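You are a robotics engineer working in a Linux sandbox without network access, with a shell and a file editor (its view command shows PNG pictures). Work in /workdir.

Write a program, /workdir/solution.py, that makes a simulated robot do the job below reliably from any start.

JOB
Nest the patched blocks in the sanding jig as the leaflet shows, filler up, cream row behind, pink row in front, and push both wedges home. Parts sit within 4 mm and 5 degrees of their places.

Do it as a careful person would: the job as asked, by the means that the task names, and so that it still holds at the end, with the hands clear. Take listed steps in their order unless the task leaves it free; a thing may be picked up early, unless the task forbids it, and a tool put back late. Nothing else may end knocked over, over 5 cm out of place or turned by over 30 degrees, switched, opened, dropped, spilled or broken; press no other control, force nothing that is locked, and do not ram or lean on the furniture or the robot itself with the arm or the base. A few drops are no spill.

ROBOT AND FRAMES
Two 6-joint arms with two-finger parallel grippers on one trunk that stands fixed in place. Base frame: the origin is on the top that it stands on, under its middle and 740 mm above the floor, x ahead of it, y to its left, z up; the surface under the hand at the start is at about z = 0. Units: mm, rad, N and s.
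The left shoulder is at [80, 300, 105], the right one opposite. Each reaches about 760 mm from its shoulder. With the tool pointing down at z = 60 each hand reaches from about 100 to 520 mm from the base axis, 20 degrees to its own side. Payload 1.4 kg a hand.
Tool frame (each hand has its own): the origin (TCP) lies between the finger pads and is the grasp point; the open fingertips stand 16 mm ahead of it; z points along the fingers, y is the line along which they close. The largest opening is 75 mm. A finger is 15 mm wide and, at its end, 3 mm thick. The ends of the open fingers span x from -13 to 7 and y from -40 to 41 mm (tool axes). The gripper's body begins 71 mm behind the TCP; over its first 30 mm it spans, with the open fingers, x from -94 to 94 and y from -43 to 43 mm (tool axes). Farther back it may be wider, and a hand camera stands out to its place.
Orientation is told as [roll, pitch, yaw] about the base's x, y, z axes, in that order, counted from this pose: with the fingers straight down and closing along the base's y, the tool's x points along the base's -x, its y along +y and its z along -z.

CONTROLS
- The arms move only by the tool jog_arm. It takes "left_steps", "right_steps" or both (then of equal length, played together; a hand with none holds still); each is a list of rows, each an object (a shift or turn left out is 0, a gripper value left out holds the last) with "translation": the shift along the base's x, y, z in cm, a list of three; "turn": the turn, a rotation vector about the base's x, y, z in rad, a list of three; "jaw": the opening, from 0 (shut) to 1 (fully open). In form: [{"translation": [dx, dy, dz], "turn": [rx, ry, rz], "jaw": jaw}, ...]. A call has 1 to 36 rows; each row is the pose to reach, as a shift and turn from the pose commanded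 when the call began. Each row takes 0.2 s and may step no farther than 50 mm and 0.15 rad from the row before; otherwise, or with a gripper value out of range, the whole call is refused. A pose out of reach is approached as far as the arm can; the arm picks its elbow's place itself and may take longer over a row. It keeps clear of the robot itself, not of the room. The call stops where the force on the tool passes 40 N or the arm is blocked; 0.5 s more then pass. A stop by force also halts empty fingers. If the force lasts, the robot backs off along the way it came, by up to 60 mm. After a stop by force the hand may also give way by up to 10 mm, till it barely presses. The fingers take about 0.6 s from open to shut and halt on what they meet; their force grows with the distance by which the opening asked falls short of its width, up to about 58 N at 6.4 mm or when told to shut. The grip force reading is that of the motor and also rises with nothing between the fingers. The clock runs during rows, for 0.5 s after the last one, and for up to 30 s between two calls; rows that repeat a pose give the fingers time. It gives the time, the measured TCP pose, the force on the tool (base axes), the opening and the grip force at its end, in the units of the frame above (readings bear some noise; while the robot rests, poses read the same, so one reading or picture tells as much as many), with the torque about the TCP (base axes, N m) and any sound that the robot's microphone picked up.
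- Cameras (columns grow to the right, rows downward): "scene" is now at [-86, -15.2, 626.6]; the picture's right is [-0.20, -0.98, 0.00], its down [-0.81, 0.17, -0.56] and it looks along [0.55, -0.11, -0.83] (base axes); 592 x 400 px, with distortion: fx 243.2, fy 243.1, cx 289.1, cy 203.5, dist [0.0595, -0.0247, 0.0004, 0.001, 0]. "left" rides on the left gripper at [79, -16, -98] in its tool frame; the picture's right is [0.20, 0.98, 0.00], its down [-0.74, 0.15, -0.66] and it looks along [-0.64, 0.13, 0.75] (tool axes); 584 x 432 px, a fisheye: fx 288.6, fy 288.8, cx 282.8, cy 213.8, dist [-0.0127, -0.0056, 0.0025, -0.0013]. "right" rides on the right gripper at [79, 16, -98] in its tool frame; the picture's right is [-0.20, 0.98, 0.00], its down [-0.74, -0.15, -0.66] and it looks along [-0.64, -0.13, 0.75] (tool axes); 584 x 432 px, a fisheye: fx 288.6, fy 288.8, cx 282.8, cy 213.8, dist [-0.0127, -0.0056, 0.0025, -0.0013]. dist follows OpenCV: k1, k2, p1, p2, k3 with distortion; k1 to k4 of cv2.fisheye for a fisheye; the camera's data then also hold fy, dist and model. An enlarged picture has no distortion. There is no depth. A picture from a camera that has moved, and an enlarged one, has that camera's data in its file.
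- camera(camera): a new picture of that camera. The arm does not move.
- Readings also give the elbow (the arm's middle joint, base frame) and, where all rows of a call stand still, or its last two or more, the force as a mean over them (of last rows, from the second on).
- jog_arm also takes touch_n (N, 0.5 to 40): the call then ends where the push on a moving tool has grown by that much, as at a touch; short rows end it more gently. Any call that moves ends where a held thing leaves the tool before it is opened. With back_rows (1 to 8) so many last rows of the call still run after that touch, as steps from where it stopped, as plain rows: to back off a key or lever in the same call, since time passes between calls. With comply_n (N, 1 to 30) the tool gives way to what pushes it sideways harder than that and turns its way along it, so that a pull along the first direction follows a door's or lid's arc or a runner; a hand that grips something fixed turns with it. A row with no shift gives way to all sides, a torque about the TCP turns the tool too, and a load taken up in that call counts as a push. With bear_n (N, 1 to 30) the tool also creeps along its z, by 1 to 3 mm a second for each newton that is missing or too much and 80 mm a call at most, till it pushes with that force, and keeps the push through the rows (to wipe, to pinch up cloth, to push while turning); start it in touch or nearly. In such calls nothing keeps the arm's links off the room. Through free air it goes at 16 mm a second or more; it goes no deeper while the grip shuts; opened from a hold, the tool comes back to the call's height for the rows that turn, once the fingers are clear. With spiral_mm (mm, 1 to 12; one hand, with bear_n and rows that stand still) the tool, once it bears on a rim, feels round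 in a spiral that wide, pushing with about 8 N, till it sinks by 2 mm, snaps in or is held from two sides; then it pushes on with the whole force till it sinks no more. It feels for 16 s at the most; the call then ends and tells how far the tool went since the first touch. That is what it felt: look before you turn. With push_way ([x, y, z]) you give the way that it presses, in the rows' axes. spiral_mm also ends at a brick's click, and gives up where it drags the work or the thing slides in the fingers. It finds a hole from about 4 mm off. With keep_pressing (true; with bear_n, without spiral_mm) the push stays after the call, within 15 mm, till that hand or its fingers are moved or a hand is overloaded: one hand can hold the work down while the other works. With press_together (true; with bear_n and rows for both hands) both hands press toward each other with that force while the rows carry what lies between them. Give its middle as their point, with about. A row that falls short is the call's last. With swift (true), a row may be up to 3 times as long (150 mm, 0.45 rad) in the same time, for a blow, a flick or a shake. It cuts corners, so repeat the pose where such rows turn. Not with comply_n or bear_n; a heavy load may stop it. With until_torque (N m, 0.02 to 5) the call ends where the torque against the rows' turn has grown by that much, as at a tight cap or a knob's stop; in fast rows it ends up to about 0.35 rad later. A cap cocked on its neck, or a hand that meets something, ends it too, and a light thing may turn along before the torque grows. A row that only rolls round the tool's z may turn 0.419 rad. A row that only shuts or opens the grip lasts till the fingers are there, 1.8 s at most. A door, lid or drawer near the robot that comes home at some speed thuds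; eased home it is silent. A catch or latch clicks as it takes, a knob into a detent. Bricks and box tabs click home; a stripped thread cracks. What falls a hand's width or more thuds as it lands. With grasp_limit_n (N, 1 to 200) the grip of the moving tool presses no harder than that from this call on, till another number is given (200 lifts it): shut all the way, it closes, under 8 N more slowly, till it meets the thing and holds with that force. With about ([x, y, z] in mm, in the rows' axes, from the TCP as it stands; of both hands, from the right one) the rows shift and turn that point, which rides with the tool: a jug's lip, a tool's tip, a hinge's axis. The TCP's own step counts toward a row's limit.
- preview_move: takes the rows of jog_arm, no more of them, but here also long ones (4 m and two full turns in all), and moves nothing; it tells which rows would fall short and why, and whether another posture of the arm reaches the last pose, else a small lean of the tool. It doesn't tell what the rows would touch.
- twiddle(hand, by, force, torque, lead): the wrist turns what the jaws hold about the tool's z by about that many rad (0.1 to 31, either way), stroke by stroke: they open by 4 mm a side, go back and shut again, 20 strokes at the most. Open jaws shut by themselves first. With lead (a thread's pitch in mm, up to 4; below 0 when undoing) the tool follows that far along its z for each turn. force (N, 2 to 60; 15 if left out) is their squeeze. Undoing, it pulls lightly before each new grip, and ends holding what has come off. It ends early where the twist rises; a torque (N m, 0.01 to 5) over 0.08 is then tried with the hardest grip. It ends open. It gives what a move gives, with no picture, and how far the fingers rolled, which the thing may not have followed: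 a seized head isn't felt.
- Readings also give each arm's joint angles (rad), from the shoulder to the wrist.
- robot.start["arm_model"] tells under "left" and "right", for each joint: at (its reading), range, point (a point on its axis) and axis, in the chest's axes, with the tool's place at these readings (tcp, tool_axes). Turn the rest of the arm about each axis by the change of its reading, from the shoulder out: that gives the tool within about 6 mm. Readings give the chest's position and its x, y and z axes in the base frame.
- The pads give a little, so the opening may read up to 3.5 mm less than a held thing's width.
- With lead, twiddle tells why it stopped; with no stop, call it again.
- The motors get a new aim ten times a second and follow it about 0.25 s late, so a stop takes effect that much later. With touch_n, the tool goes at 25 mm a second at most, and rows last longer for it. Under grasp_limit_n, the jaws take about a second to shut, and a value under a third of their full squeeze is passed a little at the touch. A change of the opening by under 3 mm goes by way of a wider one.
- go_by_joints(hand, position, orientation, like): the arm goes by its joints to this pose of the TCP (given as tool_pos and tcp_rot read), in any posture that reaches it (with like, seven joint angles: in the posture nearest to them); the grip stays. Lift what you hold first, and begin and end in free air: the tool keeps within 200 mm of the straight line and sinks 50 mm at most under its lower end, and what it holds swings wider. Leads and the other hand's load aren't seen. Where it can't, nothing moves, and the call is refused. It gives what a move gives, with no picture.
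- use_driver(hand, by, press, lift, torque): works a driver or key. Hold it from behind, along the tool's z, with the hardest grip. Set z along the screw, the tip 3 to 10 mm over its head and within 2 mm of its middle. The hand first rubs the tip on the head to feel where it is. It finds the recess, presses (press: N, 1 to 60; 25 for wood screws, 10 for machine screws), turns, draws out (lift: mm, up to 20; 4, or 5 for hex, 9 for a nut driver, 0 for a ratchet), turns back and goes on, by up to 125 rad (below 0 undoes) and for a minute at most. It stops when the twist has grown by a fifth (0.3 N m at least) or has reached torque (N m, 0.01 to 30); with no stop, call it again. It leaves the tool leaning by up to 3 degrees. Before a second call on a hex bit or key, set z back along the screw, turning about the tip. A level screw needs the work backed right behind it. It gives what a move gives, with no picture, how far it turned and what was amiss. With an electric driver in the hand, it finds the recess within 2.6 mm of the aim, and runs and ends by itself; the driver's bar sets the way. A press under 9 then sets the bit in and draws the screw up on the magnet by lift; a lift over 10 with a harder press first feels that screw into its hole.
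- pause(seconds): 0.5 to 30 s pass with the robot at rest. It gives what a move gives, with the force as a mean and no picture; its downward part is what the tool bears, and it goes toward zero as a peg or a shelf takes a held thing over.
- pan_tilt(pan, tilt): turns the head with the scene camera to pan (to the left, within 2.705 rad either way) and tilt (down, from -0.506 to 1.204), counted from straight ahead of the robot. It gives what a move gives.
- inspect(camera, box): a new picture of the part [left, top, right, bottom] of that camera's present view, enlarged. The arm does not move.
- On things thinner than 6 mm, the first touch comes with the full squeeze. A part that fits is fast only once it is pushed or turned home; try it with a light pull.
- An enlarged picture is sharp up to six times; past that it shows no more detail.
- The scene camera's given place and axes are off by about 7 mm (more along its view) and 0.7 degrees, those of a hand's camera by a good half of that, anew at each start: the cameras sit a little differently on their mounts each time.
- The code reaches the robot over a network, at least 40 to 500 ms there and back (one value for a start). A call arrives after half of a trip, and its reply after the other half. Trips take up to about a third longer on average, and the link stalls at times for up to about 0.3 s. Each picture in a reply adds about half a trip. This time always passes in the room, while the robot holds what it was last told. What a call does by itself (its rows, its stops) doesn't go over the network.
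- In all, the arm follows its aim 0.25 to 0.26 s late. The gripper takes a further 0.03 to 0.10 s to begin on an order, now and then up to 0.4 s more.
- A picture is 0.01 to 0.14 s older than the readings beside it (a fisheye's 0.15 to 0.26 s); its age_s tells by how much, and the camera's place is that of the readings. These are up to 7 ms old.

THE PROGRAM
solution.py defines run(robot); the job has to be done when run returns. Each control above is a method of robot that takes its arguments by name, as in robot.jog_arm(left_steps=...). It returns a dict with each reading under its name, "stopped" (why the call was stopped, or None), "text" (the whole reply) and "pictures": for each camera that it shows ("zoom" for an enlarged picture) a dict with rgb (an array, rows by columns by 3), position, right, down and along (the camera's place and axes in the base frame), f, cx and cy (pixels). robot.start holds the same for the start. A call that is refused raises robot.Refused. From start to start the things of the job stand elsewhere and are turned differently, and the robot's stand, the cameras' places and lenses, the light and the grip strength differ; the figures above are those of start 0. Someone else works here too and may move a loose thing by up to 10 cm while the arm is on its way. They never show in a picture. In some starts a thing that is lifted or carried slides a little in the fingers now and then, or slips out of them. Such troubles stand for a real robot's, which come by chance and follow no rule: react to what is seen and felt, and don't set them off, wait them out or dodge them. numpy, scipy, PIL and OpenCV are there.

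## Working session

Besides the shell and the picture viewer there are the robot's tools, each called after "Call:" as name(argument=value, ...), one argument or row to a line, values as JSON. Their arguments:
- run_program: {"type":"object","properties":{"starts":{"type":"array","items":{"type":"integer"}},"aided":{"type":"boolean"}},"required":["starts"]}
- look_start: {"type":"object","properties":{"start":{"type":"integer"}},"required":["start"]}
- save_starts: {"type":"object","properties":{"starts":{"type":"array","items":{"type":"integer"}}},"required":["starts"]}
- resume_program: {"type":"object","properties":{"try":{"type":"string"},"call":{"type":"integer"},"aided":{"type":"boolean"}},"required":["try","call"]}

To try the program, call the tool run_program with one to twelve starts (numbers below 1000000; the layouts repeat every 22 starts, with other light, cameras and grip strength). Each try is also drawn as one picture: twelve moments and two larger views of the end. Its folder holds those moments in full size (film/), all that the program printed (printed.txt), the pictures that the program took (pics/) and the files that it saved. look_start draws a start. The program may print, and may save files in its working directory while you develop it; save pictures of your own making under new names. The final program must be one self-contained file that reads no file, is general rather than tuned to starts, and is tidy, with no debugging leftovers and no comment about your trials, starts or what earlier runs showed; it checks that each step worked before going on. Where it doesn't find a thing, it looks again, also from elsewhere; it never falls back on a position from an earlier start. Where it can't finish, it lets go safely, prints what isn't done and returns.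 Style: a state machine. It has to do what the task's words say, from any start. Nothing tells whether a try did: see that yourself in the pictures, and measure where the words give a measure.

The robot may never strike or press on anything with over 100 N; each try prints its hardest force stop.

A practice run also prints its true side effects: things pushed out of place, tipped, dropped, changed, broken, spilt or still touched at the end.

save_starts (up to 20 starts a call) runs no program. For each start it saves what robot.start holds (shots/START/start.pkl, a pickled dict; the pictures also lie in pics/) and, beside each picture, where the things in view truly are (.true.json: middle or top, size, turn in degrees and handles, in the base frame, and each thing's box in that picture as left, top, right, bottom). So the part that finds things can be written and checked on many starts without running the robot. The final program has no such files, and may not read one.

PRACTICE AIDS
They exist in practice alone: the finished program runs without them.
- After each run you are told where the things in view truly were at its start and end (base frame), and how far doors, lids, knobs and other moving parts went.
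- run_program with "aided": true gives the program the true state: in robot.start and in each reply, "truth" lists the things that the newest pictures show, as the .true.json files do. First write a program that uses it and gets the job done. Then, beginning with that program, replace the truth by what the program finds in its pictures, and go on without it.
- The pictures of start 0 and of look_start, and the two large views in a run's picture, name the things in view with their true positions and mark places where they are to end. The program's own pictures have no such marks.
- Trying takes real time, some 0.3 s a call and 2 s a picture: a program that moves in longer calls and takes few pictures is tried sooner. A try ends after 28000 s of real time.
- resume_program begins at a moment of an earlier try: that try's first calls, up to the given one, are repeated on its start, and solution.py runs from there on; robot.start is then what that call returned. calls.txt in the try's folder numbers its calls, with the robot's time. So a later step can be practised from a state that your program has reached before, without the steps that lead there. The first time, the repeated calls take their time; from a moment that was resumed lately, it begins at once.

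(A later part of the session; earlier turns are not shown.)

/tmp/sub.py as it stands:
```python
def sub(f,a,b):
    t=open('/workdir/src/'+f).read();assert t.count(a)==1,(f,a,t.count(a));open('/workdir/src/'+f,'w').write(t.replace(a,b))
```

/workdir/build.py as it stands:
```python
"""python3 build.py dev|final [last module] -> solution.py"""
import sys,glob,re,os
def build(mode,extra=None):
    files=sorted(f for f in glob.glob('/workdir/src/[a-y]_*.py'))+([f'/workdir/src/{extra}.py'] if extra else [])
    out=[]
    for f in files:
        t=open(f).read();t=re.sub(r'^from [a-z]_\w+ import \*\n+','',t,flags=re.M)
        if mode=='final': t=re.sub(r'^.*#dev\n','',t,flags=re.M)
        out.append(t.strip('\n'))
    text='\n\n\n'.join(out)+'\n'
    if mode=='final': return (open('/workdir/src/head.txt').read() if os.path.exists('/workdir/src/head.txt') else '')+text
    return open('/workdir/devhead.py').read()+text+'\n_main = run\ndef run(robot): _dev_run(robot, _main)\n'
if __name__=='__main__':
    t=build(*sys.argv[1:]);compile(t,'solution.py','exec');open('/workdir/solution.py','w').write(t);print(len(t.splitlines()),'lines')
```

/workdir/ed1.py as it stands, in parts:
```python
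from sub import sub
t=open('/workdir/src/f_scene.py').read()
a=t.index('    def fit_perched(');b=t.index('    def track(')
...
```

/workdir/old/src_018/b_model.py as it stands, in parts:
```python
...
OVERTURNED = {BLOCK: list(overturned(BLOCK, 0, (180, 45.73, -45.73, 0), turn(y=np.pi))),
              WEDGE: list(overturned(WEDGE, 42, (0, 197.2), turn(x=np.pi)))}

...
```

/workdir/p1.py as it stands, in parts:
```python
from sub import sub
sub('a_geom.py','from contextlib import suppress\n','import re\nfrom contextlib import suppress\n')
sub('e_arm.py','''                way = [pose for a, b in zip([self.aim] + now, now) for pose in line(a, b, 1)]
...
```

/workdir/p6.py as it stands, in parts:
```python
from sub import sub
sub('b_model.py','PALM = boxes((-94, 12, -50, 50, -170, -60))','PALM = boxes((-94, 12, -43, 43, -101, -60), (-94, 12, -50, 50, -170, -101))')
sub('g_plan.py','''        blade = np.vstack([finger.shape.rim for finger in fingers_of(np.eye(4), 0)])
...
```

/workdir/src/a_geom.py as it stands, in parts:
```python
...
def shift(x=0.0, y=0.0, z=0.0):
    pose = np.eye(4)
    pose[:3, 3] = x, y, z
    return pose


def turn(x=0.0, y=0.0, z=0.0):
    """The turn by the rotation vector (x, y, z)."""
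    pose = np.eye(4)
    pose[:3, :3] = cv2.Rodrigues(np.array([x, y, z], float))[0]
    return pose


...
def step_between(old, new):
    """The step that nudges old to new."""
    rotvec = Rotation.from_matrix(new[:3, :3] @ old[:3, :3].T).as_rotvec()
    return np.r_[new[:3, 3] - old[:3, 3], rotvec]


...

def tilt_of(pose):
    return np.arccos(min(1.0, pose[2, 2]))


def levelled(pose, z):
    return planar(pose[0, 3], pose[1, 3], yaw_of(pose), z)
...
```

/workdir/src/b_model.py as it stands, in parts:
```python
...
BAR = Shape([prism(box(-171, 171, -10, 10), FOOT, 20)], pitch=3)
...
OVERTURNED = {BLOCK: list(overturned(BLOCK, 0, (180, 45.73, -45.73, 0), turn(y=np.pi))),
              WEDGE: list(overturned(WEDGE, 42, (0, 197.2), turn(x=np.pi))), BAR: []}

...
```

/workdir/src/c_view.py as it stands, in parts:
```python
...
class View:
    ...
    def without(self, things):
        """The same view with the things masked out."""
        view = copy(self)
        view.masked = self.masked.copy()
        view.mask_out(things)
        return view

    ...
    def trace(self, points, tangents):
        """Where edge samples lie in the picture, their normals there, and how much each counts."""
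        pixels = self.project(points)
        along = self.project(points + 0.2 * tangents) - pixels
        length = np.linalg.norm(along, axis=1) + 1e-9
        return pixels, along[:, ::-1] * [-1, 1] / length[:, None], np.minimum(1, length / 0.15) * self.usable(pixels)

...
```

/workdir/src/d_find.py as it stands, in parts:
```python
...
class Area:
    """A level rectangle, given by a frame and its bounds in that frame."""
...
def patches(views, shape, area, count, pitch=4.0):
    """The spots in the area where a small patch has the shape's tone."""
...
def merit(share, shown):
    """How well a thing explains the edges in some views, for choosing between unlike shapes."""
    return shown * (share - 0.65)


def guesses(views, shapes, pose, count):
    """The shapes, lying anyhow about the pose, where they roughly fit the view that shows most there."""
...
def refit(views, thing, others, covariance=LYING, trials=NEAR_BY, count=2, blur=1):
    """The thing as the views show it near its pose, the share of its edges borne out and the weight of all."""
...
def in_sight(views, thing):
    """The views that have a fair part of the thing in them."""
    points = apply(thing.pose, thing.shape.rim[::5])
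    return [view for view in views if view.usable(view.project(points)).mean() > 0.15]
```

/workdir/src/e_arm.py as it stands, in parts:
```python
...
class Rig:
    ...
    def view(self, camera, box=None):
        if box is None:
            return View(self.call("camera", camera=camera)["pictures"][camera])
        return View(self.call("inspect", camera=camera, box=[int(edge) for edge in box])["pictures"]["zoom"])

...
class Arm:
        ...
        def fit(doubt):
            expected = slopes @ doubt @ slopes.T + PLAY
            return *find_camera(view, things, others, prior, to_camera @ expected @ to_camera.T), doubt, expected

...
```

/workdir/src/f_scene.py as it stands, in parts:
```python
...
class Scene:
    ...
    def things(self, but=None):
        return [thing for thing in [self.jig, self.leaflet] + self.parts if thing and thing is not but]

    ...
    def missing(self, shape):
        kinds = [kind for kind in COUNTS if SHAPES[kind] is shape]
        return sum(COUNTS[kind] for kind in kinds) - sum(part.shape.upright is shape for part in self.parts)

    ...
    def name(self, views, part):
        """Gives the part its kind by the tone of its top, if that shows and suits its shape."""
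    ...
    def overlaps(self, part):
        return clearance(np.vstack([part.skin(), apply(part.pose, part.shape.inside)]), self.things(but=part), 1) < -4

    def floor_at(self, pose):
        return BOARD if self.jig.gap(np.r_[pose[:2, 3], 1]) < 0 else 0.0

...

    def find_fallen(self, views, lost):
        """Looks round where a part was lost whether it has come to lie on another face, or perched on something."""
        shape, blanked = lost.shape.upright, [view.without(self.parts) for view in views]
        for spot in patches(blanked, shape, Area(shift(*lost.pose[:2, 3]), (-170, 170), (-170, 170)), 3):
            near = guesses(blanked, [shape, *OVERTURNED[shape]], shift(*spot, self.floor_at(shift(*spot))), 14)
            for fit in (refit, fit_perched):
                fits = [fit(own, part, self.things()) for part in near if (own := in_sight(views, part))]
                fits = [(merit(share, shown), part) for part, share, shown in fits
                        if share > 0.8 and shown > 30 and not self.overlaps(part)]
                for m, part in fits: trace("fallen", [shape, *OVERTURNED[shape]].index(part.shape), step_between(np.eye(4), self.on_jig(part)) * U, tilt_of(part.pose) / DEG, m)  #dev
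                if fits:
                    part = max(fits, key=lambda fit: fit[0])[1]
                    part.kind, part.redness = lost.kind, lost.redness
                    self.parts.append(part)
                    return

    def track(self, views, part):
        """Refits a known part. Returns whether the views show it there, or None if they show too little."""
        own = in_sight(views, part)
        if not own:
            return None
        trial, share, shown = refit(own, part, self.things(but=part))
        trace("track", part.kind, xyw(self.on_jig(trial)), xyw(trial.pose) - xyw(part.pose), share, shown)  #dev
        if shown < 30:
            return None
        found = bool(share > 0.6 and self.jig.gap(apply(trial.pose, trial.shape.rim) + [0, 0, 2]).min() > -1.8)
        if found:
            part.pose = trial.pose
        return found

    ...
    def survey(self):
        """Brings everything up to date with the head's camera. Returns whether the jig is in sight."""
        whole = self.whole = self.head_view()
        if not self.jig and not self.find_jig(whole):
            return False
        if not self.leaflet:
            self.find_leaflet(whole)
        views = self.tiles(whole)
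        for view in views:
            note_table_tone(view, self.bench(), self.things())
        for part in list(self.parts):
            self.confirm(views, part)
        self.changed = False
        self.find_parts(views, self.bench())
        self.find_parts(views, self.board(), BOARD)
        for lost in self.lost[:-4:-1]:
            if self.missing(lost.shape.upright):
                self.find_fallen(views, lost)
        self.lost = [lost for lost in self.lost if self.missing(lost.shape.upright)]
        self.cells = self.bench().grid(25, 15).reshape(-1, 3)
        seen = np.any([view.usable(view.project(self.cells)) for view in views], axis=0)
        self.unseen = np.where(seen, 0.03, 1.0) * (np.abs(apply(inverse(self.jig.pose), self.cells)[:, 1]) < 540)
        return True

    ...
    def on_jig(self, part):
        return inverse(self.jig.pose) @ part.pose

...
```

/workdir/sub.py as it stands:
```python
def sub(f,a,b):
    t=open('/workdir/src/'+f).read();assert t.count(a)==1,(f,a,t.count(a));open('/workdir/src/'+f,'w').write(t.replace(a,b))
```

```bash
cd /workdir && python3 - <<'E'
from sub import sub
import re
sub('a_geom.py','''def tilt_of(pose):
    return np.arccos(min(1.0, pose[2, 2]))


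''','')
t=open('src/f_scene.py').read()
a=t.index('    def find_fallen'); b=t.index('    def track(')
t=t[:a]+'''    def find_fallen(self, views, lost):
        """Looks round where a part was lost whether it has come to lie on another face."""
        shape, blanked = lost.shape.upright, [view.without(self.parts) for view in views]
        for spot in patches(blanked, shape, Area(shift(*lost.pose[:2, 3]), (-170, 170), (-170, 170)), 3):
            near = guesses(blanked, [shape, *OVERTURNED[shape]], shift(*spot, self.floor_at(shift(*spot))), 14)
            fits = [refit(own, part, self.things()) for part in near if (own := in_sight(views, part))]
            fits = [(merit(share, shown), part) for part, share, shown in fits
                    if share > 0.8 and shown > 30 and not self.overlaps(part)]
            for m, part in fits: trace("fallen", [shape, *OVERTURNED[shape]].index(part.shape), step_between(np.eye(4), self.on_jig(part)) * U, m)  #dev
            if fits:
                part = max(fits, key=lambda fit: fit[0])[1]
                if part.shape.is_upright:
                    self.name(in_sight(views, part), part)
                else:
                    part.kind = lost.kind
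                if part.kind:
                    self.parts.append(part)
                    return

'''+t[b:]
t=t.replace("            if self.missing(lost.shape.upright):\n                self.find_fallen","            if self.missing(lost.shape.upright) and lost.shape is not BAR:\n                self.find_fallen")
open('src/f_scene.py','w').write(t)
sub('b_model.py',", turn(x=np.pi))), BAR: []}",", turn(x=np.pi)))}")
E
grep -n "tilt_of\|perched\|PERCHED" src/*.py; (timeout 560 python3 t_plan.py 0 2 3 4 5 7 8 > /tmp/a.txt 2>&1 & timeout 560 python3 t_plan.py 9 10 11 15 16 19 > /tmp/b.txt 2>&1; wait); cat /tmp/a.txt /tmp/b.txt
```

```text
0 23 4 bR-10 cL5 cL-20 cR5 cR5 cR15 cL-25 pR5 pR-5 pL-5 pL-10 pR-10 SpL25 pR-5 bR-5 pushr wR0 pushr SIDEw(544>515,len35,lean19,z5) SwL20 wR0 pushr
2 24 8 bL-5~5 cL-5 cL0 cR-25 cL-15 cL-10 cL0 pL-10 pL-20 pL0 pL0 pL15 SpR0 pL0 SbR-10 bL0 pushl wL-10 pushl wR-5 pushr
3 21 4 bL10 cL0 cL5 cR-15 cR-20 cR-30 cL5 pR-5 pR-10 pL5 pL-5 pL20 SpR5 pL-10 bL-5 pushl wR-10 pushl SwL-5 wR0 pushr
4 20 7 bR0 cR-20 cR-25 cR0 cR0 cR0 cR-15 pR0 pR-5 pR-5 pL-40 pR-5 pR0 bR0~5 pushr wR-15 pushr SwL-10 wR0 pushr
5 19 3 bR-5 cL-30 cR10 cR20 cR-20 cR-10 ScL-5 cR5 pR0 pR-5 pL-15 pR-10 pR-20 pR0 bR0 pushr wR-20 pushr SIDEw(526>431,len104,lean20,z4) wR-30~5 pushr
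7 20 5 bR0 cR25 cR-10 cR0 cR-5 cR0 cR-5 pR-5 pR0 pL-30 pR0 pR-5 pR0 SbR0 bR0 pushr wR-10 pushr SIDEw(559>459,len105,lean19,z5) wR0 pushr
8 12 1 bL-5 cL15 cL0 cR-30 cL-25 cL-10 cL0 pR-15 pR-25 pL0 pL0 pL0 pL-15 bL0 pushl wL-5 pushl wR-20 pushr
9 19 4 bL-10 cL5 cL5 cR10 cR-25 cL-35 ScR-30 cL5 pR-10 pR-15 pL5 pL0~5 pL-5 pR-20 bL-5 pushl wL-10 pushl wR10 pushr
10 32 13 bR5 cL-15 cR-20 cR0 cR5 cR-10 cL-30 pR30 pR-5 pL-10 pL-10 pR-5 SIDEp(136>236,len104,lean10,z19) SpL0 pR-5 bR-5 pushr wL-15 pushr wR-10 pushr
11 39 25 bL0 cL0 cL-5 cL-35 cL-10 cL-5 cL-5 pL-25 pL-10 pL-25 pL0 pL0 pL0 SIDEb(169>256,len105,lean0,z0) bL0 pushl wL-15 pushl wR-15 pushl
15 79 18 SpL-45 SIDEp(583>489,len104,lean29,z12) SIDEc(595>517,len104,lean30,z11) SpL-15 SIDEc(673>573,len104,lean50,z19) ScL-30 TOPw(703>641,len99,lean50,z8) ScL-20 SIDEw(641>549,len105,lean40,z4) SwL20 TOPp(724>624,len104,lean59,z13) SIDEp(624>525,len105,lean40,z12) bL5 cL25 cL-40~5 cR-10 cL25 ScL-5 cL20 cL-35 pR-10 pL-5 pL-25 pL-25 pL5 SIDEp(221>236,len65,lean30,z20) pL0 bL0~5 pushl wL5 pushl SwR0 wR-5 pushl
16 93 6 ScL-15 SIDEp(618>519,len104,lean40,z12) SpL-30 SIDEc(629>544,len104,lean40,z12) SIDEw(680>678,len104,lean45,z12) SIDEw(678>620,len65,lean50,z11) SIDEw(620>580,len64,lean40,z5) SIDEc(544>477,len89,lean19,z12) SIDEw(580>528,len95,lean29,z5) SpL-5 ScL-10 SpL-25 SwL-25 SIDEc(705>635,len104,lean60,z21) SpL-15 ScL-45 SpL-10 TOPp(775>676,len105,lean70,z8) SIDEp(676>585,len104,lean50,z18) SpL-35 bL10 cL35 ScL-5 cL30 cR-10 cR-20 cR-30 ScR10 cL25 pR-10 pR-20 pL-30 pL10 pL15 pL5 bL-5 pushl wL-10 pushl wR-5 pushl
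19 65 4 SpR-10 SpR-40 ScR-20 SIDEp(627>538,len105,lean40,z11) SIDEw(673>605,len104,lean45,z11) SpR-25 SIDEw(605>531,len85,lean30,z13) SwR-30 TOPc(718>618,len104,lean50,z15) SIDEc(618>518,len104,lean40,z12) bR10 cL-10 ScL0 cL-15 ScR0 cR35 cR30 ScR-10 cR30 ScR-20 cL-25 pR10 pR10 pR0 pL-15 pR0 SpL25 pR10 bR0 pushr wL-35 pushr wR-15 pushr
```

```bash
cd /workdir && python3 build.py dev && cp -r src old/src_019
```

```text
2405 lines
```

Call:
run_program(
  starts=[9,15,16,19,37,38,41,22,23,32],
)

```text
start 9: the program ran to its end; ended at 1099 s after 464 calls; force stops 0; side effects: none; picture: runs/019_start9/film.png
truly, at the start (base frame, mm): patched cream block middle [156.0, 255.0, 16.0], turned -86.0 degrees; patched cream block middle [231.0, -324.0, 16.0], turned 67.0 degrees; patched cream block middle [253.0, 325.0, 16.0], turned -104.0 degrees; patched cream block middle [347.0, -209.0, 16.0], turned -65.0 degrees; patched cream block middle [429.0, 307.0, 16.0], turned 81.0 degrees; patched cream block middle [521.0, -259.0, 16.0], turned -79.0 degrees; patched pink block middle [227.0, -197.0, 16.0], turned -107.0 degrees; patched pink block middle [151.0, 434.0, 16.0], turned 99.0 degrees; patched pink block middle [306.0, -358.0, 16.0], turned -78.0 degrees; patched pink block middle [348.0, 307.0, 16.0], turned 123.0 degrees; patched pink block middle [456.0, -206.0, 16.0], turned 85.0 degrees; patched pink block middle [500.0, 469.0, 16.0], turned -77.0 degrees; clamp bar middle [234.0, 42.0, 10.0], turned -85.0 degrees; clamp bar middle [152.0, -143.0, 10.0], turned -88.0 degrees; red wedge middle [515.0, 293.0, 12.0], turned -74.0 degrees; red wedge middle [529.0, -114.0, 12.0], turned -95.0 degrees
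truly, at the end (base frame, mm): patched cream block middle [462.0, 35.0, 34.0], turned -90.0 degrees; patched cream block middle [462.0, -63.0, 34.0], turned -90.0 degrees; patched cream block middle [462.0, 136.0, 34.0], turned -90.0 degrees; patched cream block middle [462.0, -14.0, 34.0], turned 90.0 degrees; patched cream block middle [462.0, 185.0, 34.0], turned 90.0 degrees; patched cream block middle [462.0, 86.0, 34.0], turned 90.0 degrees; patched pink block middle [406.0, 35.0, 34.0], turned -90.0 degrees; patched pink block middle [406.0, 136.0, 34.0], turned -90.0 degrees; patched pink block middle [406.0, -17.0, 34.0], turned 90.0 degrees; patched pink block middle [406.0, 87.0, 34.0], turned 90.0 degrees; patched pink block middle [406.0, -65.0, 34.0], turned -90.0 degrees; patched pink block middle [406.0, 185.0, 34.0], turned 90.0 degrees; clamp bar middle [378.0, 61.0, 28.0], turned -90.0 degrees; clamp bar middle [434.0, 60.0, 28.0], turned -90.0 degrees; red wedge middle [349.0, 157.0, 30.0], turned -90.0 degrees; red wedge middle [349.0, -15.0, 30.0], turned -90.0 degrees
approach: the cream block is not where it was
grasp: the left arm was stopped: stopped in row 8 (left hand): the held thing left the tool; the commanded pose is now the measured one
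carry: the left arm was stopped: stopped in row 11 (left hand): the held thing left the tool; the commanded pose is now the measured one
done: all parts sit in their places
calls 465 real 2197 cpu 209

start 15: the program ran to its end; ended at 1636 s after 568 calls; force stops 0; side effects: gang cream is still touched; picture: runs/019_start15/film.png
truly, at the start (base frame, mm): patched cream block middle [474.0, 445.0, 16.0], turned 36.0 degrees; patched cream block middle [89.0, 70.0, 16.0], turned 57.0 degrees; patched cream block middle [229.0, -51.0, 16.0], turned -124.0 degrees; patched cream block middle [666.0, 289.0, 16.0], turned 54.0 degrees; patched cream block middle [260.0, -223.0, 16.0], turned -156.0 degrees; patched pink block middle [138.0, 3.0, 16.0], turned -151.0 degrees; patched pink block middle [613.0, 496.0, 16.0], turned 73.0 degrees; patched pink block middle [70.0, -86.0, 16.0], turned -112.0 degrees; patched pink block middle [648.0, 373.0, 16.0], turned 50.0 degrees; patched pink block middle [343.0, -131.0, 16.0], turned -152.0 degrees; patched pink block middle [790.0, 376.0, 16.0], turned -133.0 degrees; clamp bar middle [247.0, 310.0, 10.0], turned 33.0 degrees; clamp bar middle [306.0, 222.0, 10.0], turned -131.0 degrees; red wedge middle [771.0, 228.0, 12.0], turned -111.0 degrees; red wedge middle [396.0, -238.0, 12.0], turned 72.0 degrees; leaflet middle [671.0, -108.0, 133.0], turned -131.0 degrees
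truly, at the end (base frame, mm): patched cream block middle [349.0, 476.0, 16.0], turned 45.0 degrees; patched cream block middle [89.0, 70.0, 16.0], turned 57.0 degrees; patched cream block middle [496.0, 378.0, 16.0], turned 166.0 degrees; patched cream block middle [598.0, 157.0, 34.0], turned 45.0 degrees; patched cream block middle [563.0, 122.0, 34.0], turned -135.0 degrees; patched cream block middle [261.0, -221.0, 59.0], turned -156.0 degrees; patched pink block middle [138.0, 3.0, 16.0], turned -151.0 degrees; patched pink block middle [424.0, 451.0, 16.0], turned 74.0 degrees; patched pink block middle [70.0, -86.0, 16.0], turned -112.0 degrees; patched pink block middle [424.0, 551.0, 16.0], turned 15.0 degrees; patched pink block middle [343.0, -131.0, 16.0], turned -152.0 degrees; patched pink block middle [637.0, 297.0, 16.0], turned -134.0 degrees; clamp bar middle [247.0, 310.0, 10.0], turned 33.0 degrees; clamp bar middle [489.0, 90.0, 28.0], turned -135.0 degrees; red wedge middle [587.0, 355.0, 12.0], turned -101.0 degrees; red wedge middle [396.0, -238.0, 12.0], turned 72.0 degrees
s())
    ~~~~~~~~^^^^^^^^^^^^^^^^^^^^^
  File "solution.py", line 1113, in snap
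    view = self.rig.view(self.name)
  File "solution.py", line 953, in view
    return View(self.call("camera", camera=camera)["pictures"][camera])
                ~~~~~~~~~^^^^^^^^^^^^^^^^^^^^^^^^^
  File "solution.py", line 943, in call
    reply = getattr(self.robot, control)(**arguments)
  File "solution.py", line 21, in call
    if _time.time() - _LOG[0][3] > _CAP[0]: raise RuntimeError("real time cap")
                                            ^^^^^^^^^^^^^^^^^^^^^^^^^^^^^^^^^^^
RuntimeError: real time cap

calls 569 real 3005 cpu 408

start 16: the program ran to its end; ended at 1511 s after 599 calls; force stops 0; side effects: none; picture: runs/019_start16/film.png
truly, at the start (base frame, mm): patched cream block middle [526.0, 422.0, 16.0], turned -126.0 degrees; patched cream block middle [48.0, -82.0, 16.0], turned 44.0 degrees; patched cream block middle [742.0, 461.0, 16.0], turned -149.0 degrees; patched cream block middle [232.0, -38.0, 16.0], turned -120.0 degrees; patched cream block middle [685.0, 305.0, 16.0], turned 61.0 degrees; patched cream block middle [325.0, -251.0, 16.0], turned -39.0 degrees; patched pink block middle [132.0, -4.0, 16.0], turned -131.0 degrees; patched pink block middle [633.0, 518.0, 16.0], turned 72.0 degrees; patched pink block middle [182.0, -147.0, 16.0], turned -69.0 degrees; patched pink block middle [599.0, 331.0, 16.0], turned 51.0 degrees; patched pink block middle [335.0, -138.0, 16.0], turned 54.0 degrees; patched pink block middle [829.0, 353.0, 16.0], turned 148.0 degrees; clamp bar middle [329.0, 259.0, 10.0], turned -136.0 degrees; clamp bar middle [257.0, 336.0, 10.0], turned -139.0 degrees; red wedge middle [727.0, 186.0, 12.0], turned -109.0 degrees; red wedge middle [402.0, -179.0, 12.0],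 turned -137.0 degrees
truly, at the end (base frame, mm): patched cream block middle [493.0, 52.0, 34.0], turned -135.0 degrees; patched cream block middle [564.0, 123.0, 34.0], turned -135.0 degrees; patched cream block middle [529.0, 88.0, 34.0], turned 45.0 degrees; patched cream block middle [599.0, 158.0, 34.0], turned 45.0 degrees; patched cream block middle [421.0, -19.0, 34.0], turned -135.0 degrees; patched cream block middle [456.0, 15.0, 34.0], turned 45.0 degrees; patched pink block middle [489.0, 127.0, 34.0], turned 45.0 degrees; patched pink block middle [559.0, 197.0, 34.0], turned 45.0 degrees; patched pink block middle [381.0, 21.0, 34.0], turned -135.0 degrees; patched pink block middle [452.0, 91.0, 34.0], turned -135.0 degrees; patched pink block middle [416.0, 55.0, 34.0], turned 45.0 degrees; patched pink block middle [523.0, 162.0, 34.0], turned -135.0 degrees; clamp bar middle [450.0, 129.0, 28.0], turned 45.0 degrees; clamp bar middle [490.0, 89.0, 28.0], turned 45.0 degrees; red wedge middle [562.0, 380.0, 12.0], turned -87.0 degrees; red wedge middle [402.0, -179.0, 12.0], turned -137.0 degrees
slide: the cream block is not where it was
slide: the cream block is not where it was
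slide: the cream block is not where it was
ook
    view = arm.snap(self.things())
  File "solution.py", line 1113, in snap
    view = self.rig.view(self.name)
  File "solution.py", line 953, in view
    return View(self.call("camera", camera=camera)["pictures"][camera])
                ~~~~~~~~~^^^^^^^^^^^^^^^^^^^^^^^^^
  File "solution.py", line 943, in call
    reply = getattr(self.robot, control)(**arguments)
  File "solution.py", line 21, in call
    if _time.time() - _LOG[0][3] > _CAP[0]: raise RuntimeError("real time cap")
                                            ^^^^^^^^^^^^^^^^^^^^^^^^^^^^^^^^^^^
RuntimeError: real time cap

calls 600 real 3004 cpu 360

start 19: the program ran to its end; ended at 1618 s after 676 calls; force stops 0; side effects: none; picture: runs/019_start19/film.png
truly, at the start (base frame, mm): patched cream block middle [120.0, -40.0, 16.0], turned -21.0 degrees; patched cream block middle [437.0, -471.0, 16.0], turned 136.0 degrees; patched cream block middle [139.0, 122.0, 16.0], turned -89.0 degrees; patched cream block middle [585.0, -321.0, 16.0], turned -27.0 degrees; patched cream block middle [303.0, 112.0, 16.0], turned 141.0 degrees; patched cream block middle [775.0, -375.0, 16.0], turned -47.0 degrees; patched pink block middle [525.0, -371.0, 16.0], turned -67.0 degrees; patched pink block middle [43.0, 79.0, 16.0], turned 140.0 degrees; patched pink block middle [231.0, 64.0, 16.0], turned 148.0 degrees; patched pink block middle [687.0, -313.0, 16.0], turned 145.0 degrees; patched pink block middle [255.0, 234.0, 16.0], turned -17.0 degrees; clamp bar middle [285.0, -294.0, 10.0], turned -32.0 degrees; clamp bar middle [320.0, -170.0, 10.0], turned -44.0 degrees; red wedge middle [410.0, 175.0, 12.0], turned -72.0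 degrees; red wedge middle [727.0, -216.0, 12.0], turned -53.0 degrees; leaflet middle [724.0, 53.0, 133.0], turned -51.0 degrees
truly, at the end (base frame, mm): patched cream block middle [120.0, -40.0, 16.0], turned -21.0 degrees; patched cream block middle [437.0, -471.0, 16.0], turned 136.0 degrees; patched cream block middle [139.0, 122.0, 16.0], turned -89.0 degrees; patched cream block middle [285.0, -364.0, 16.0], turned 15.0 degrees; patched cream block middle [303.0, 112.0, 16.0], turned 141.0 degrees; patched cream block middle [769.0, -375.0, 16.0], turned -46.0 degrees; patched pink block middle [359.0, -439.0, 16.0], turned -46.0 degrees; patched pink block middle [43.0, 79.0, 16.0], turned 140.0 degrees; patched pink block middle [533.0, -414.0, 16.0], turned -75.0 degrees; patched pink block middle [231.0, 64.0, 16.0], turned 148.0 degrees; patched pink block middle [436.0, -562.0, 16.0], turned 135.0 degrees; patched pink block middle [255.0, 234.0, 16.0], turned -17.0 degrees; clamp bar middle [285.0, -294.0, 10.0], turned -32.0 degrees; clamp bar middle [320.0, -170.0, 10.0], turned -44.0 degrees; red wedge middle [410.0, 175.0, 12.0], turned -72.0 degrees; red wedge middle [160.0, -141.0, 12.0], turned -15.0 degrees
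lution.py", line 1070, in move
    return self.send(rows[1:] + rows[-1:], opening, **options)
           ~~~~~~~~~^^^^^^^^^^^^^^^^^^^^^^^^^^^^^^^^^^^^^^^^^^
  File "solution.py", line 1043, in send
    reply = self.rig.call("jog_arm", **{self.name + "_steps": steps}, **options)
  File "solution.py", line 943, in call
    reply = getattr(self.robot, control)(**arguments)
  File "solution.py", line 21, in call
    if _time.time() - _LOG[0][3] > _CAP[0]: raise RuntimeError("real time cap")
                                            ^^^^^^^^^^^^^^^^^^^^^^^^^^^^^^^^^^^
RuntimeError: real time cap

calls 677 real 3014 cpu 476

start 37: the program ran to its end; ended at 1557 s after 624 calls; force stops 0; side effects: none; picture: runs/019_start37/film.png
truly, at the start (base frame, mm): patched cream block middle [474.0, 445.0, 16.0], turned 36.0 degrees; patched cream block middle [89.0, 70.0, 16.0], turned 57.0 degrees; patched cream block middle [229.0, -51.0, 16.0], turned -124.0 degrees; patched cream block middle [666.0, 289.0, 16.0], turned 54.0 degrees; patched cream block middle [260.0, -223.0, 16.0], turned -156.0 degrees; patched pink block middle [138.0, 3.0, 16.0], turned -151.0 degrees; patched pink block middle [613.0, 496.0, 16.0], turned 73.0 degrees; patched pink block middle [70.0, -86.0, 16.0], turned -112.0 degrees; patched pink block middle [648.0, 373.0, 16.0], turned 50.0 degrees; patched pink block middle [343.0, -131.0, 16.0], turned -152.0 degrees; patched pink block middle [790.0, 376.0, 16.0], turned -133.0 degrees; clamp bar middle [247.0, 310.0, 10.0], turned 33.0 degrees; clamp bar middle [306.0, 222.0, 10.0], turned -131.0 degrees; red wedge middle [771.0, 228.0, 12.0], turned -111.0 degrees; red wedge middle [396.0, -238.0, 12.0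], turned 72.0 degrees; leaflet middle [671.0, -108.0, 133.0], turned -131.0 degrees
truly, at the end (base frame, mm): patched cream block middle [530.0, 89.0, 34.0], turned 44.0 degrees; patched cream block middle [493.0, 53.0, 34.0], turned -135.0 degrees; patched cream block middle [456.0, 15.0, 34.0], turned 45.0 degrees; patched cream block middle [599.0, 158.0, 34.0], turned 45.0 degrees; patched cream block middle [564.0, 125.0, 34.0], turned -135.0 degrees; patched cream block middle [422.0, -19.0, 34.0], turned -135.0 degrees; patched pink block middle [138.0, 3.0, 16.0], turned -151.0 degrees; patched pink block middle [425.0, 452.0, 16.0], turned 75.0 degrees; patched pink block middle [70.0, -86.0, 16.0], turned -112.0 degrees; patched pink block middle [473.0, 551.0, 16.0], turned 14.0 degrees; patched pink block middle [383.0, 23.0, 34.0], turned -135.0 degrees; patched pink block middle [574.0, 431.0, 16.0], turned -130.0 degrees; clamp bar middle [247.0, 310.0, 10.0], turned 33.0 degrees; clamp bar middle [489.0, 89.0, 28.0], turned -135.0 degrees; red wedge middle [612.0, 352.0, 12.0], turned -97.0 degrees; red wedge middle [396.0, -238.0, 12.0], turned 72.0 degrees
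lution.py", line 1070, in move
    return self.send(rows[1:] + rows[-1:], opening, **options)
           ~~~~~~~~~^^^^^^^^^^^^^^^^^^^^^^^^^^^^^^^^^^^^^^^^^^
  File "solution.py", line 1043, in send
    reply = self.rig.call("jog_arm", **{self.name + "_steps": steps}, **options)
  File "solution.py", line 943, in call
    reply = getattr(self.robot, control)(**arguments)
  File "solution.py", line 21, in call
    if _time.time() - _LOG[0][3] > _CAP[0]: raise RuntimeError("real time cap")
                                            ^^^^^^^^^^^^^^^^^^^^^^^^^^^^^^^^^^^
RuntimeError: real time cap

calls 625 real 3003 cpu 377

start 38: the program ran to its end; ended at 1540 s after 630 calls; force stops 0; side effects: gang bar is still touched; picture: runs/019_start38/film.png
truly, at the start (base frame, mm): patched cream block middle [526.0, 422.0, 16.0], turned -126.0 degrees; patched cream block middle [48.0, -82.0, 16.0], turned 44.0 degrees; patched cream block middle [742.0, 461.0, 16.0], turned -149.0 degrees; patched cream block middle [232.0, -38.0, 16.0], turned -120.0 degrees; patched cream block middle [685.0, 305.0, 16.0], turned 61.0 degrees; patched cream block middle [325.0, -251.0, 16.0], turned -39.0 degrees; patched pink block middle [132.0, -4.0, 16.0], turned -131.0 degrees; patched pink block middle [633.0, 518.0, 16.0], turned 72.0 degrees; patched pink block middle [182.0, -147.0, 16.0], turned -69.0 degrees; patched pink block middle [599.0, 331.0, 16.0], turned 51.0 degrees; patched pink block middle [335.0, -138.0, 16.0], turned 54.0 degrees; patched pink block middle [829.0, 353.0, 16.0], turned 148.0 degrees; clamp bar middle [329.0, 259.0, 10.0], turned -136.0 degrees; clamp bar middle [257.0, 336.0, 10.0], turned -139.0 degrees; red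 wedge middle [727.0, 186.0, 12.0], turned -109.0 degrees; red wedge middle [402.0, -179.0, 12.0], turned -137.0 degrees
truly, at the end (base frame, mm): patched cream block middle [491.0, 50.0, 34.0], turned -135.0 degrees; patched cream block middle [564.0, 123.0, 34.0], turned -135.0 degrees; patched cream block middle [528.0, 87.0, 34.0], turned 45.0 degrees; patched cream block middle [422.0, -19.0, 34.0], turned -135.0 degrees; patched cream block middle [599.0, 158.0, 34.0], turned 45.0 degrees; patched cream block middle [456.0, 15.0, 34.0], turned 45.0 degrees; patched pink block middle [453.0, 94.0, 34.0], turned -137.0 degrees; patched pink block middle [490.0, 129.0, 34.0], turned 45.0 degrees; patched pink block middle [379.0, 21.0, 34.0], turned -135.0 degrees; patched pink block middle [559.0, 197.0, 34.0], turned 45.0 degrees; patched pink block middle [416.0, 56.0, 34.0], turned 45.0 degrees; patched pink block middle [521.0, 166.0, 34.0], turned -135.0 degrees; clamp bar middle [443.0, 138.0, 64.0], turned 46.0 degrees; clamp bar middle [490.0, 89.0, 28.0], turned 45.0 degrees; red wedge middle [402.0, -179.0, 12.0], turned -137.0 degrees; leaflet middle [743.0, -79.0, 133.0], turned -134.0 degrees
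slide: the pink block is not where it was
ead_view
    view = self.rig.view("scene", box)
  File "solution.py", line 954, in view
    return View(self.call("inspect", camera=camera, box=[int(edge) for edge in box])["pictures"]["zoom"])
                ~~~~~~~~~^^^^^^^^^^^^^^^^^^^^^^^^^^^^^^^^^^^^^^^^^^^^^^^^^^^^^^^^^^^
  File "solution.py", line 943, in call
    reply = getattr(self.robot, control)(**arguments)
  File "solution.py", line 21, in call
    if _time.time() - _LOG[0][3] > _CAP[0]: raise RuntimeError("real time cap")
                                            ^^^^^^^^^^^^^^^^^^^^^^^^^^^^^^^^^^^
RuntimeError: real time cap

calls 631 real 3001 cpu 366

start 41: the program ran to its end; ended at 474 s after 196 calls; force stops 0; side effects: none; picture: runs/019_start41/film.png
truly, at the start (base frame, mm): patched cream block middle [120.0, -40.0, 16.0], turned -21.0 degrees; patched cream block middle [437.0, -471.0, 16.0], turned 136.0 degrees; patched cream block middle [139.0, 122.0, 16.0], turned -89.0 degrees; patched cream block middle [585.0, -321.0, 16.0], turned -27.0 degrees; patched cream block middle [303.0, 112.0, 16.0], turned 141.0 degrees; patched cream block middle [775.0, -375.0, 16.0], turned -47.0 degrees; patched pink block middle [525.0, -371.0, 16.0], turned -67.0 degrees; patched pink block middle [43.0, 79.0, 16.0], turned 140.0 degrees; patched pink block middle [231.0, 64.0, 16.0], turned 148.0 degrees; patched pink block middle [687.0, -313.0, 16.0], turned 145.0 degrees; patched pink block middle [255.0, 234.0, 16.0], turned -17.0 degrees; clamp bar middle [285.0, -294.0, 10.0], turned -32.0 degrees; clamp bar middle [320.0, -170.0, 10.0], turned -44.0 degrees; red wedge middle [410.0, 175.0, 12.0], turned -72.0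 degrees; red wedge middle [727.0, -216.0, 12.0], turned -53.0 degrees; leaflet middle [724.0, 53.0, 133.0], turned -51.0 degrees
truly, at the end (base frame, mm): patched cream block middle [120.0, -40.0, 16.0], turned -21.0 degrees; patched cream block middle [437.0, -471.0, 16.0], turned 136.0 degrees; patched cream block middle [139.0, 122.0, 16.0], turned -89.0 degrees; patched cream block middle [585.0, -321.0, 16.0], turned -27.0 degrees; patched cream block middle [303.0, 112.0, 16.0], turned 141.0 degrees; patched cream block middle [775.0, -375.0, 16.0], turned -47.0 degrees; patched pink block middle [363.0, -430.0, 16.0], turned -44.0 degrees; patched pink block middle [43.0, 79.0, 16.0], turned 140.0 degrees; patched pink block middle [645.0, -468.0, 16.0], turned -36.0 degrees; patched pink block middle [231.0, 64.0, 16.0], turned 148.0 degrees; patched pink block middle [687.0, -313.0, 16.0], turned 145.0 degrees; patched pink block middle [255.0, 234.0, 16.0], turned -17.0 degrees; clamp bar middle [285.0, -294.0, 10.0], turned -32.0 degrees; clamp bar middle [320.0, -170.0, 10.0], turned -44.0 degrees; red wedge middle [410.0, 175.0, 12.0], turned -72.0 degrees; red wedge middle [727.0, -216.0, 12.0], turned -53.0 degrees
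verify: the pink block doesn't lie where it was put
approach: the pink block is not where it was
approach: the pink block is not where it was
approach: the pink block is not where it was
slide: the pink block is not where it was
slide: the pink block is not where it was
slide: the pink block is not where it was
slide: the pink block is not where it was
slide: the pink block is not where it was
slide: the pink block is not where it was
not done: middle bar, cream block 1 from the left, cream block 2 from the left, cream block 6 from the left, cream block 5 from the left, cream block 4 from the left, cream block 3 from the left, pink block 6 from the left, pink block 5 from the left, pink block 1 from the left, pink block 2 from the left, pink block 3 from the left, pink block 4 from the left, front bar, left wedge, right wedge
calls 197 real 994 cpu 173

start 22: the program ran to its end; ended at 945 s after 403 calls; force stops 0; side effects: none; picture: runs/019_start22/film.png
truly, at the start (base frame, mm): patched cream block middle [240.0, 245.0, 16.0], turned -109.0 degrees; patched cream block middle [339.0, 340.0, 16.0], turned -102.0 degrees; patched cream block middle [341.0, -294.0, 16.0], turned -65.0 degrees; patched cream block middle [508.0, 249.0, 16.0], turned 137.0 degrees; patched cream block middle [560.0, -449.0, 16.0], turned -130.0 degrees; patched pink block middle [249.0, -268.0, 16.0], turned 74.0 degrees; patched pink block middle [200.0, 355.0, 16.0], turned 73.0 degrees; patched pink block middle [414.0, -470.0, 16.0], turned -29.0 degrees; patched pink block middle [412.0, 231.0, 16.0], turned 97.0 degrees; patched pink block middle [443.0, -357.0, 16.0], turned 63.0 degrees; patched pink block middle [427.0, 361.0, 16.0],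 turned -65.0 degrees; clamp bar middle [119.0, 9.0, 10.0], turned -95.0 degrees; clamp bar middle [239.0, -13.0, 10.0], turned -87.0 degrees; red wedge middle [570.0, 103.0, 12.0], turned -96.0 degrees; red wedge middle [530.0, -320.0, 12.0], turned -70.0 degrees; leaflet middle [713.0, -109.0, 133.0], turned -92.0 degrees
truly, at the end (base frame, mm): patched cream block middle [462.0, 36.0, 34.0], turned -90.0 degrees; patched cream block middle [462.0, -115.0, 34.0], turned 90.0 degrees; patched cream block middle [462.0, 85.0, 34.0], turned 90.0 degrees; patched cream block middle [462.0, -165.0, 34.0], turned -90.0 degrees; patched cream block middle [462.0, -15.0, 34.0], turned 90.0 degrees; patched cream block middle [462.0, -65.0, 34.0], turned -90.0 degrees; patched pink block middle [406.0, -165.0, 34.0], turned -90.0 degrees; patched pink block middle [406.0, -67.0, 34.0], turned -90.0 degrees; patched pink block middle [406.0, -116.0, 34.0], turned 90.0 degrees; patched pink block middle [406.0, 35.0, 34.0], turned -90.0 degrees; patched pink block middle [406.0, -15.0, 34.0], turned 90.0 degrees; patched pink block middle [406.0, 85.0, 34.0], turned 90.0 degrees; clamp bar middle [378.0, -40.0, 28.0], turned -90.0 degrees; clamp bar middle [434.0, -39.0, 28.0], turned -90.0 degrees; red wedge middle [349.0, -113.0, 30.0], turned -90.0 degrees; red wedge middle [349.0, 57.0, 30.0], turned -90.0 degrees
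approach: the pink block is not where it was
done: all parts sit in their places
calls 404 real 2020 cpu 222

start 23: the program ran to its end; ended at 1037 s after 461 calls; force stops 0; side effects: none; picture: runs/019_start23/film.png
truly, at the start (base frame, mm): patched cream block middle [241.0, 232.0, 16.0], turned 2.0 degrees; patched cream block middle [173.0, -364.0, 16.0], turned 99.0 degrees; patched cream block middle [332.0, 355.0, 16.0], turned -103.0 degrees; patched cream block middle [332.0, -304.0, 16.0], turned -75.0 degrees; patched cream block middle [453.0, 240.0, 16.0], turned 114.0 degrees; patched cream block middle [485.0, -449.0, 16.0], turned -95.0 degrees; patched pink block middle [256.0, -369.0, 16.0], turned -109.0 degrees; patched pink block middle [254.0, 393.0, 16.0], turned 90.0 degrees; patched pink block middle [399.0, -435.0, 16.0], turned -40.0 degrees; patched pink block middle [352.0, 224.0, 16.0], turned 136.0 degrees; patched pink block middle [417.0, -331.0, 16.0], turned 84.0 degrees; patched pink block middle [445.0, 394.0, 16.0], turned -60.0 degrees; clamp bar middle [177.0, -48.0, 10.0], turned -86.0 degrees; clamp bar middle [255.0, -49.0, 10.0], turned -88.0 degrees; red wedge middle [593.0, 229.0, 12.0], turned -76.0 degrees; red wedge middle [513.0, -296.0, 12.0], turned -57.0 degrees
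truly, at the end (base frame, mm): patched cream block middle [462.0, 35.0, 34.0], turned -90.0 degrees; patched cream block middle [462.0, -15.0, 34.0], turned 90.0 degrees; patched cream block middle [462.0, 84.0, 34.0], turned 90.0 degrees; patched cream block middle [462.0, -163.0, 34.0], turned -90.0 degrees; patched cream block middle [462.0, -65.0, 34.0], turned -90.0 degrees; patched cream block middle [462.0, -114.0, 34.0], turned 90.0 degrees; patched pink block middle [406.0, -165.0, 34.0], turned -90.0 degrees; patched pink block middle [406.0, 36.0, 34.0], turned -90.0 degrees; patched pink block middle [406.0, -116.0, 34.0], turned 90.0 degrees; patched pink block middle [406.0, -13.0, 34.0], turned 90.0 degrees; patched pink block middle [406.0, -63.0, 34.0], turned -90.0 degrees; patched pink block middle [406.0, 85.0, 34.0], turned 90.0 degrees; clamp bar middle [378.0, -40.0, 28.0], turned -90.0 degrees; clamp bar middle [434.0, -40.0, 28.0], turned -90.0 degrees; red wedge middle [349.0, 57.0, 30.0], turned -90.0 degrees; red wedge middle [349.0, -113.0, 30.0], turned -90.0 degrees
approach: the cream block is not where it was
carry: the right arm was stopped: stopped in row 11 (right hand): the held thing left the tool; the commanded pose is now the measured one
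done: all parts sit in their places
calls 462 real 2205 cpu 210

start 32: the program ran to its end; ended at 1151 s after 521 calls; force stops 0; side effects: none; picture: runs/019_start32/film.png
truly, at the start (base frame, mm): patched cream block middle [230.0, 176.0, 16.0], turned -46.0 degrees; patched cream block middle [149.0, -488.0, 16.0], turned 84.0 degrees; patched cream block middle [362.0, 332.0, 16.0], turned -110.0 degrees; patched cream block middle [319.0, -326.0, 16.0], turned 75.0 degrees; patched cream block middle [419.0, 184.0, 16.0], turned 111.0 degrees; patched cream block middle [429.0, -491.0, 16.0], turned -79.0 degrees; patched pink block middle [209.0, -345.0, 16.0], turned -35.0 degrees; patched pink block middle [210.0, 301.0, 16.0], turned 150.0 degrees; patched pink block middle [286.0, -456.0, 16.0], turned -60.0 degrees; patched pink block middle [337.0, 157.0, 16.0], turned 96.0 degrees; patched pink block middle [399.0, -331.0, 16.0], turned 81.0 degrees; patched pink block middle [502.0, 341.0, 16.0], turned -109.0 degrees; clamp bar middle [92.0, -11.0, 10.0], turned 94.0 degrees; clamp bar middle [208.0, -116.0, 10.0], turned -73.0 degrees; red wedge middle [532.0, 192.0, 12.0], turned -106.0 degrees; red wedge middle [534.0, -368.0, 12.0], turned -71.0 degrees
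truly, at the end (base frame, mm): patched cream block middle [462.0, -14.0, 34.0], turned -90.0 degrees; patched cream block middle [462.0, -166.0, 34.0], turned 90.0 degrees; patched cream block middle [462.0, -66.0, 34.0], turned 90.0 degrees; patched cream block middle [462.0, -117.0, 34.0], turned -90.0 degrees; patched cream block middle [462.0, 35.0, 34.0], turned 90.0 degrees; patched cream block middle [462.0, -215.0, 34.0], turned -90.0 degrees; patched pink block middle [406.0, -116.0, 34.0], turned -90.0 degrees; patched pink block middle [406.0, -64.0, 34.0], turned 90.0 degrees; patched pink block middle [406.0, -215.0, 34.0], turned -90.0 degrees; patched pink block middle [406.0, -166.0, 34.0], turned 90.0 degrees; patched pink block middle [406.0, -15.0, 34.0], turned -90.0 degrees; patched pink block middle [406.0, 35.0, 34.0], turned 90.0 degrees; clamp bar middle [378.0, -91.0, 28.0], turned 90.0 degrees; clamp bar middle [434.0, -90.0, 28.0], turned -90.0 degrees; red wedge middle [349.0, -164.0, 30.0], turned -90.0 degrees; red wedge middle [349.0, 7.0, 30.0], turned -90.0 degrees
grasp: the cream block is not between the fingers
approach: the cream block is not where it was
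grasp: the right arm doesn't reach
grasp: the right arm doesn't reach
grasp: the right arm doesn't reach
grasp: the right arm was stopped: stopped in row 9 (right hand): the held thing left the tool; the commanded pose is now the measured one
done: all parts sit in their places
calls 522 real 2401 cpu 249
```

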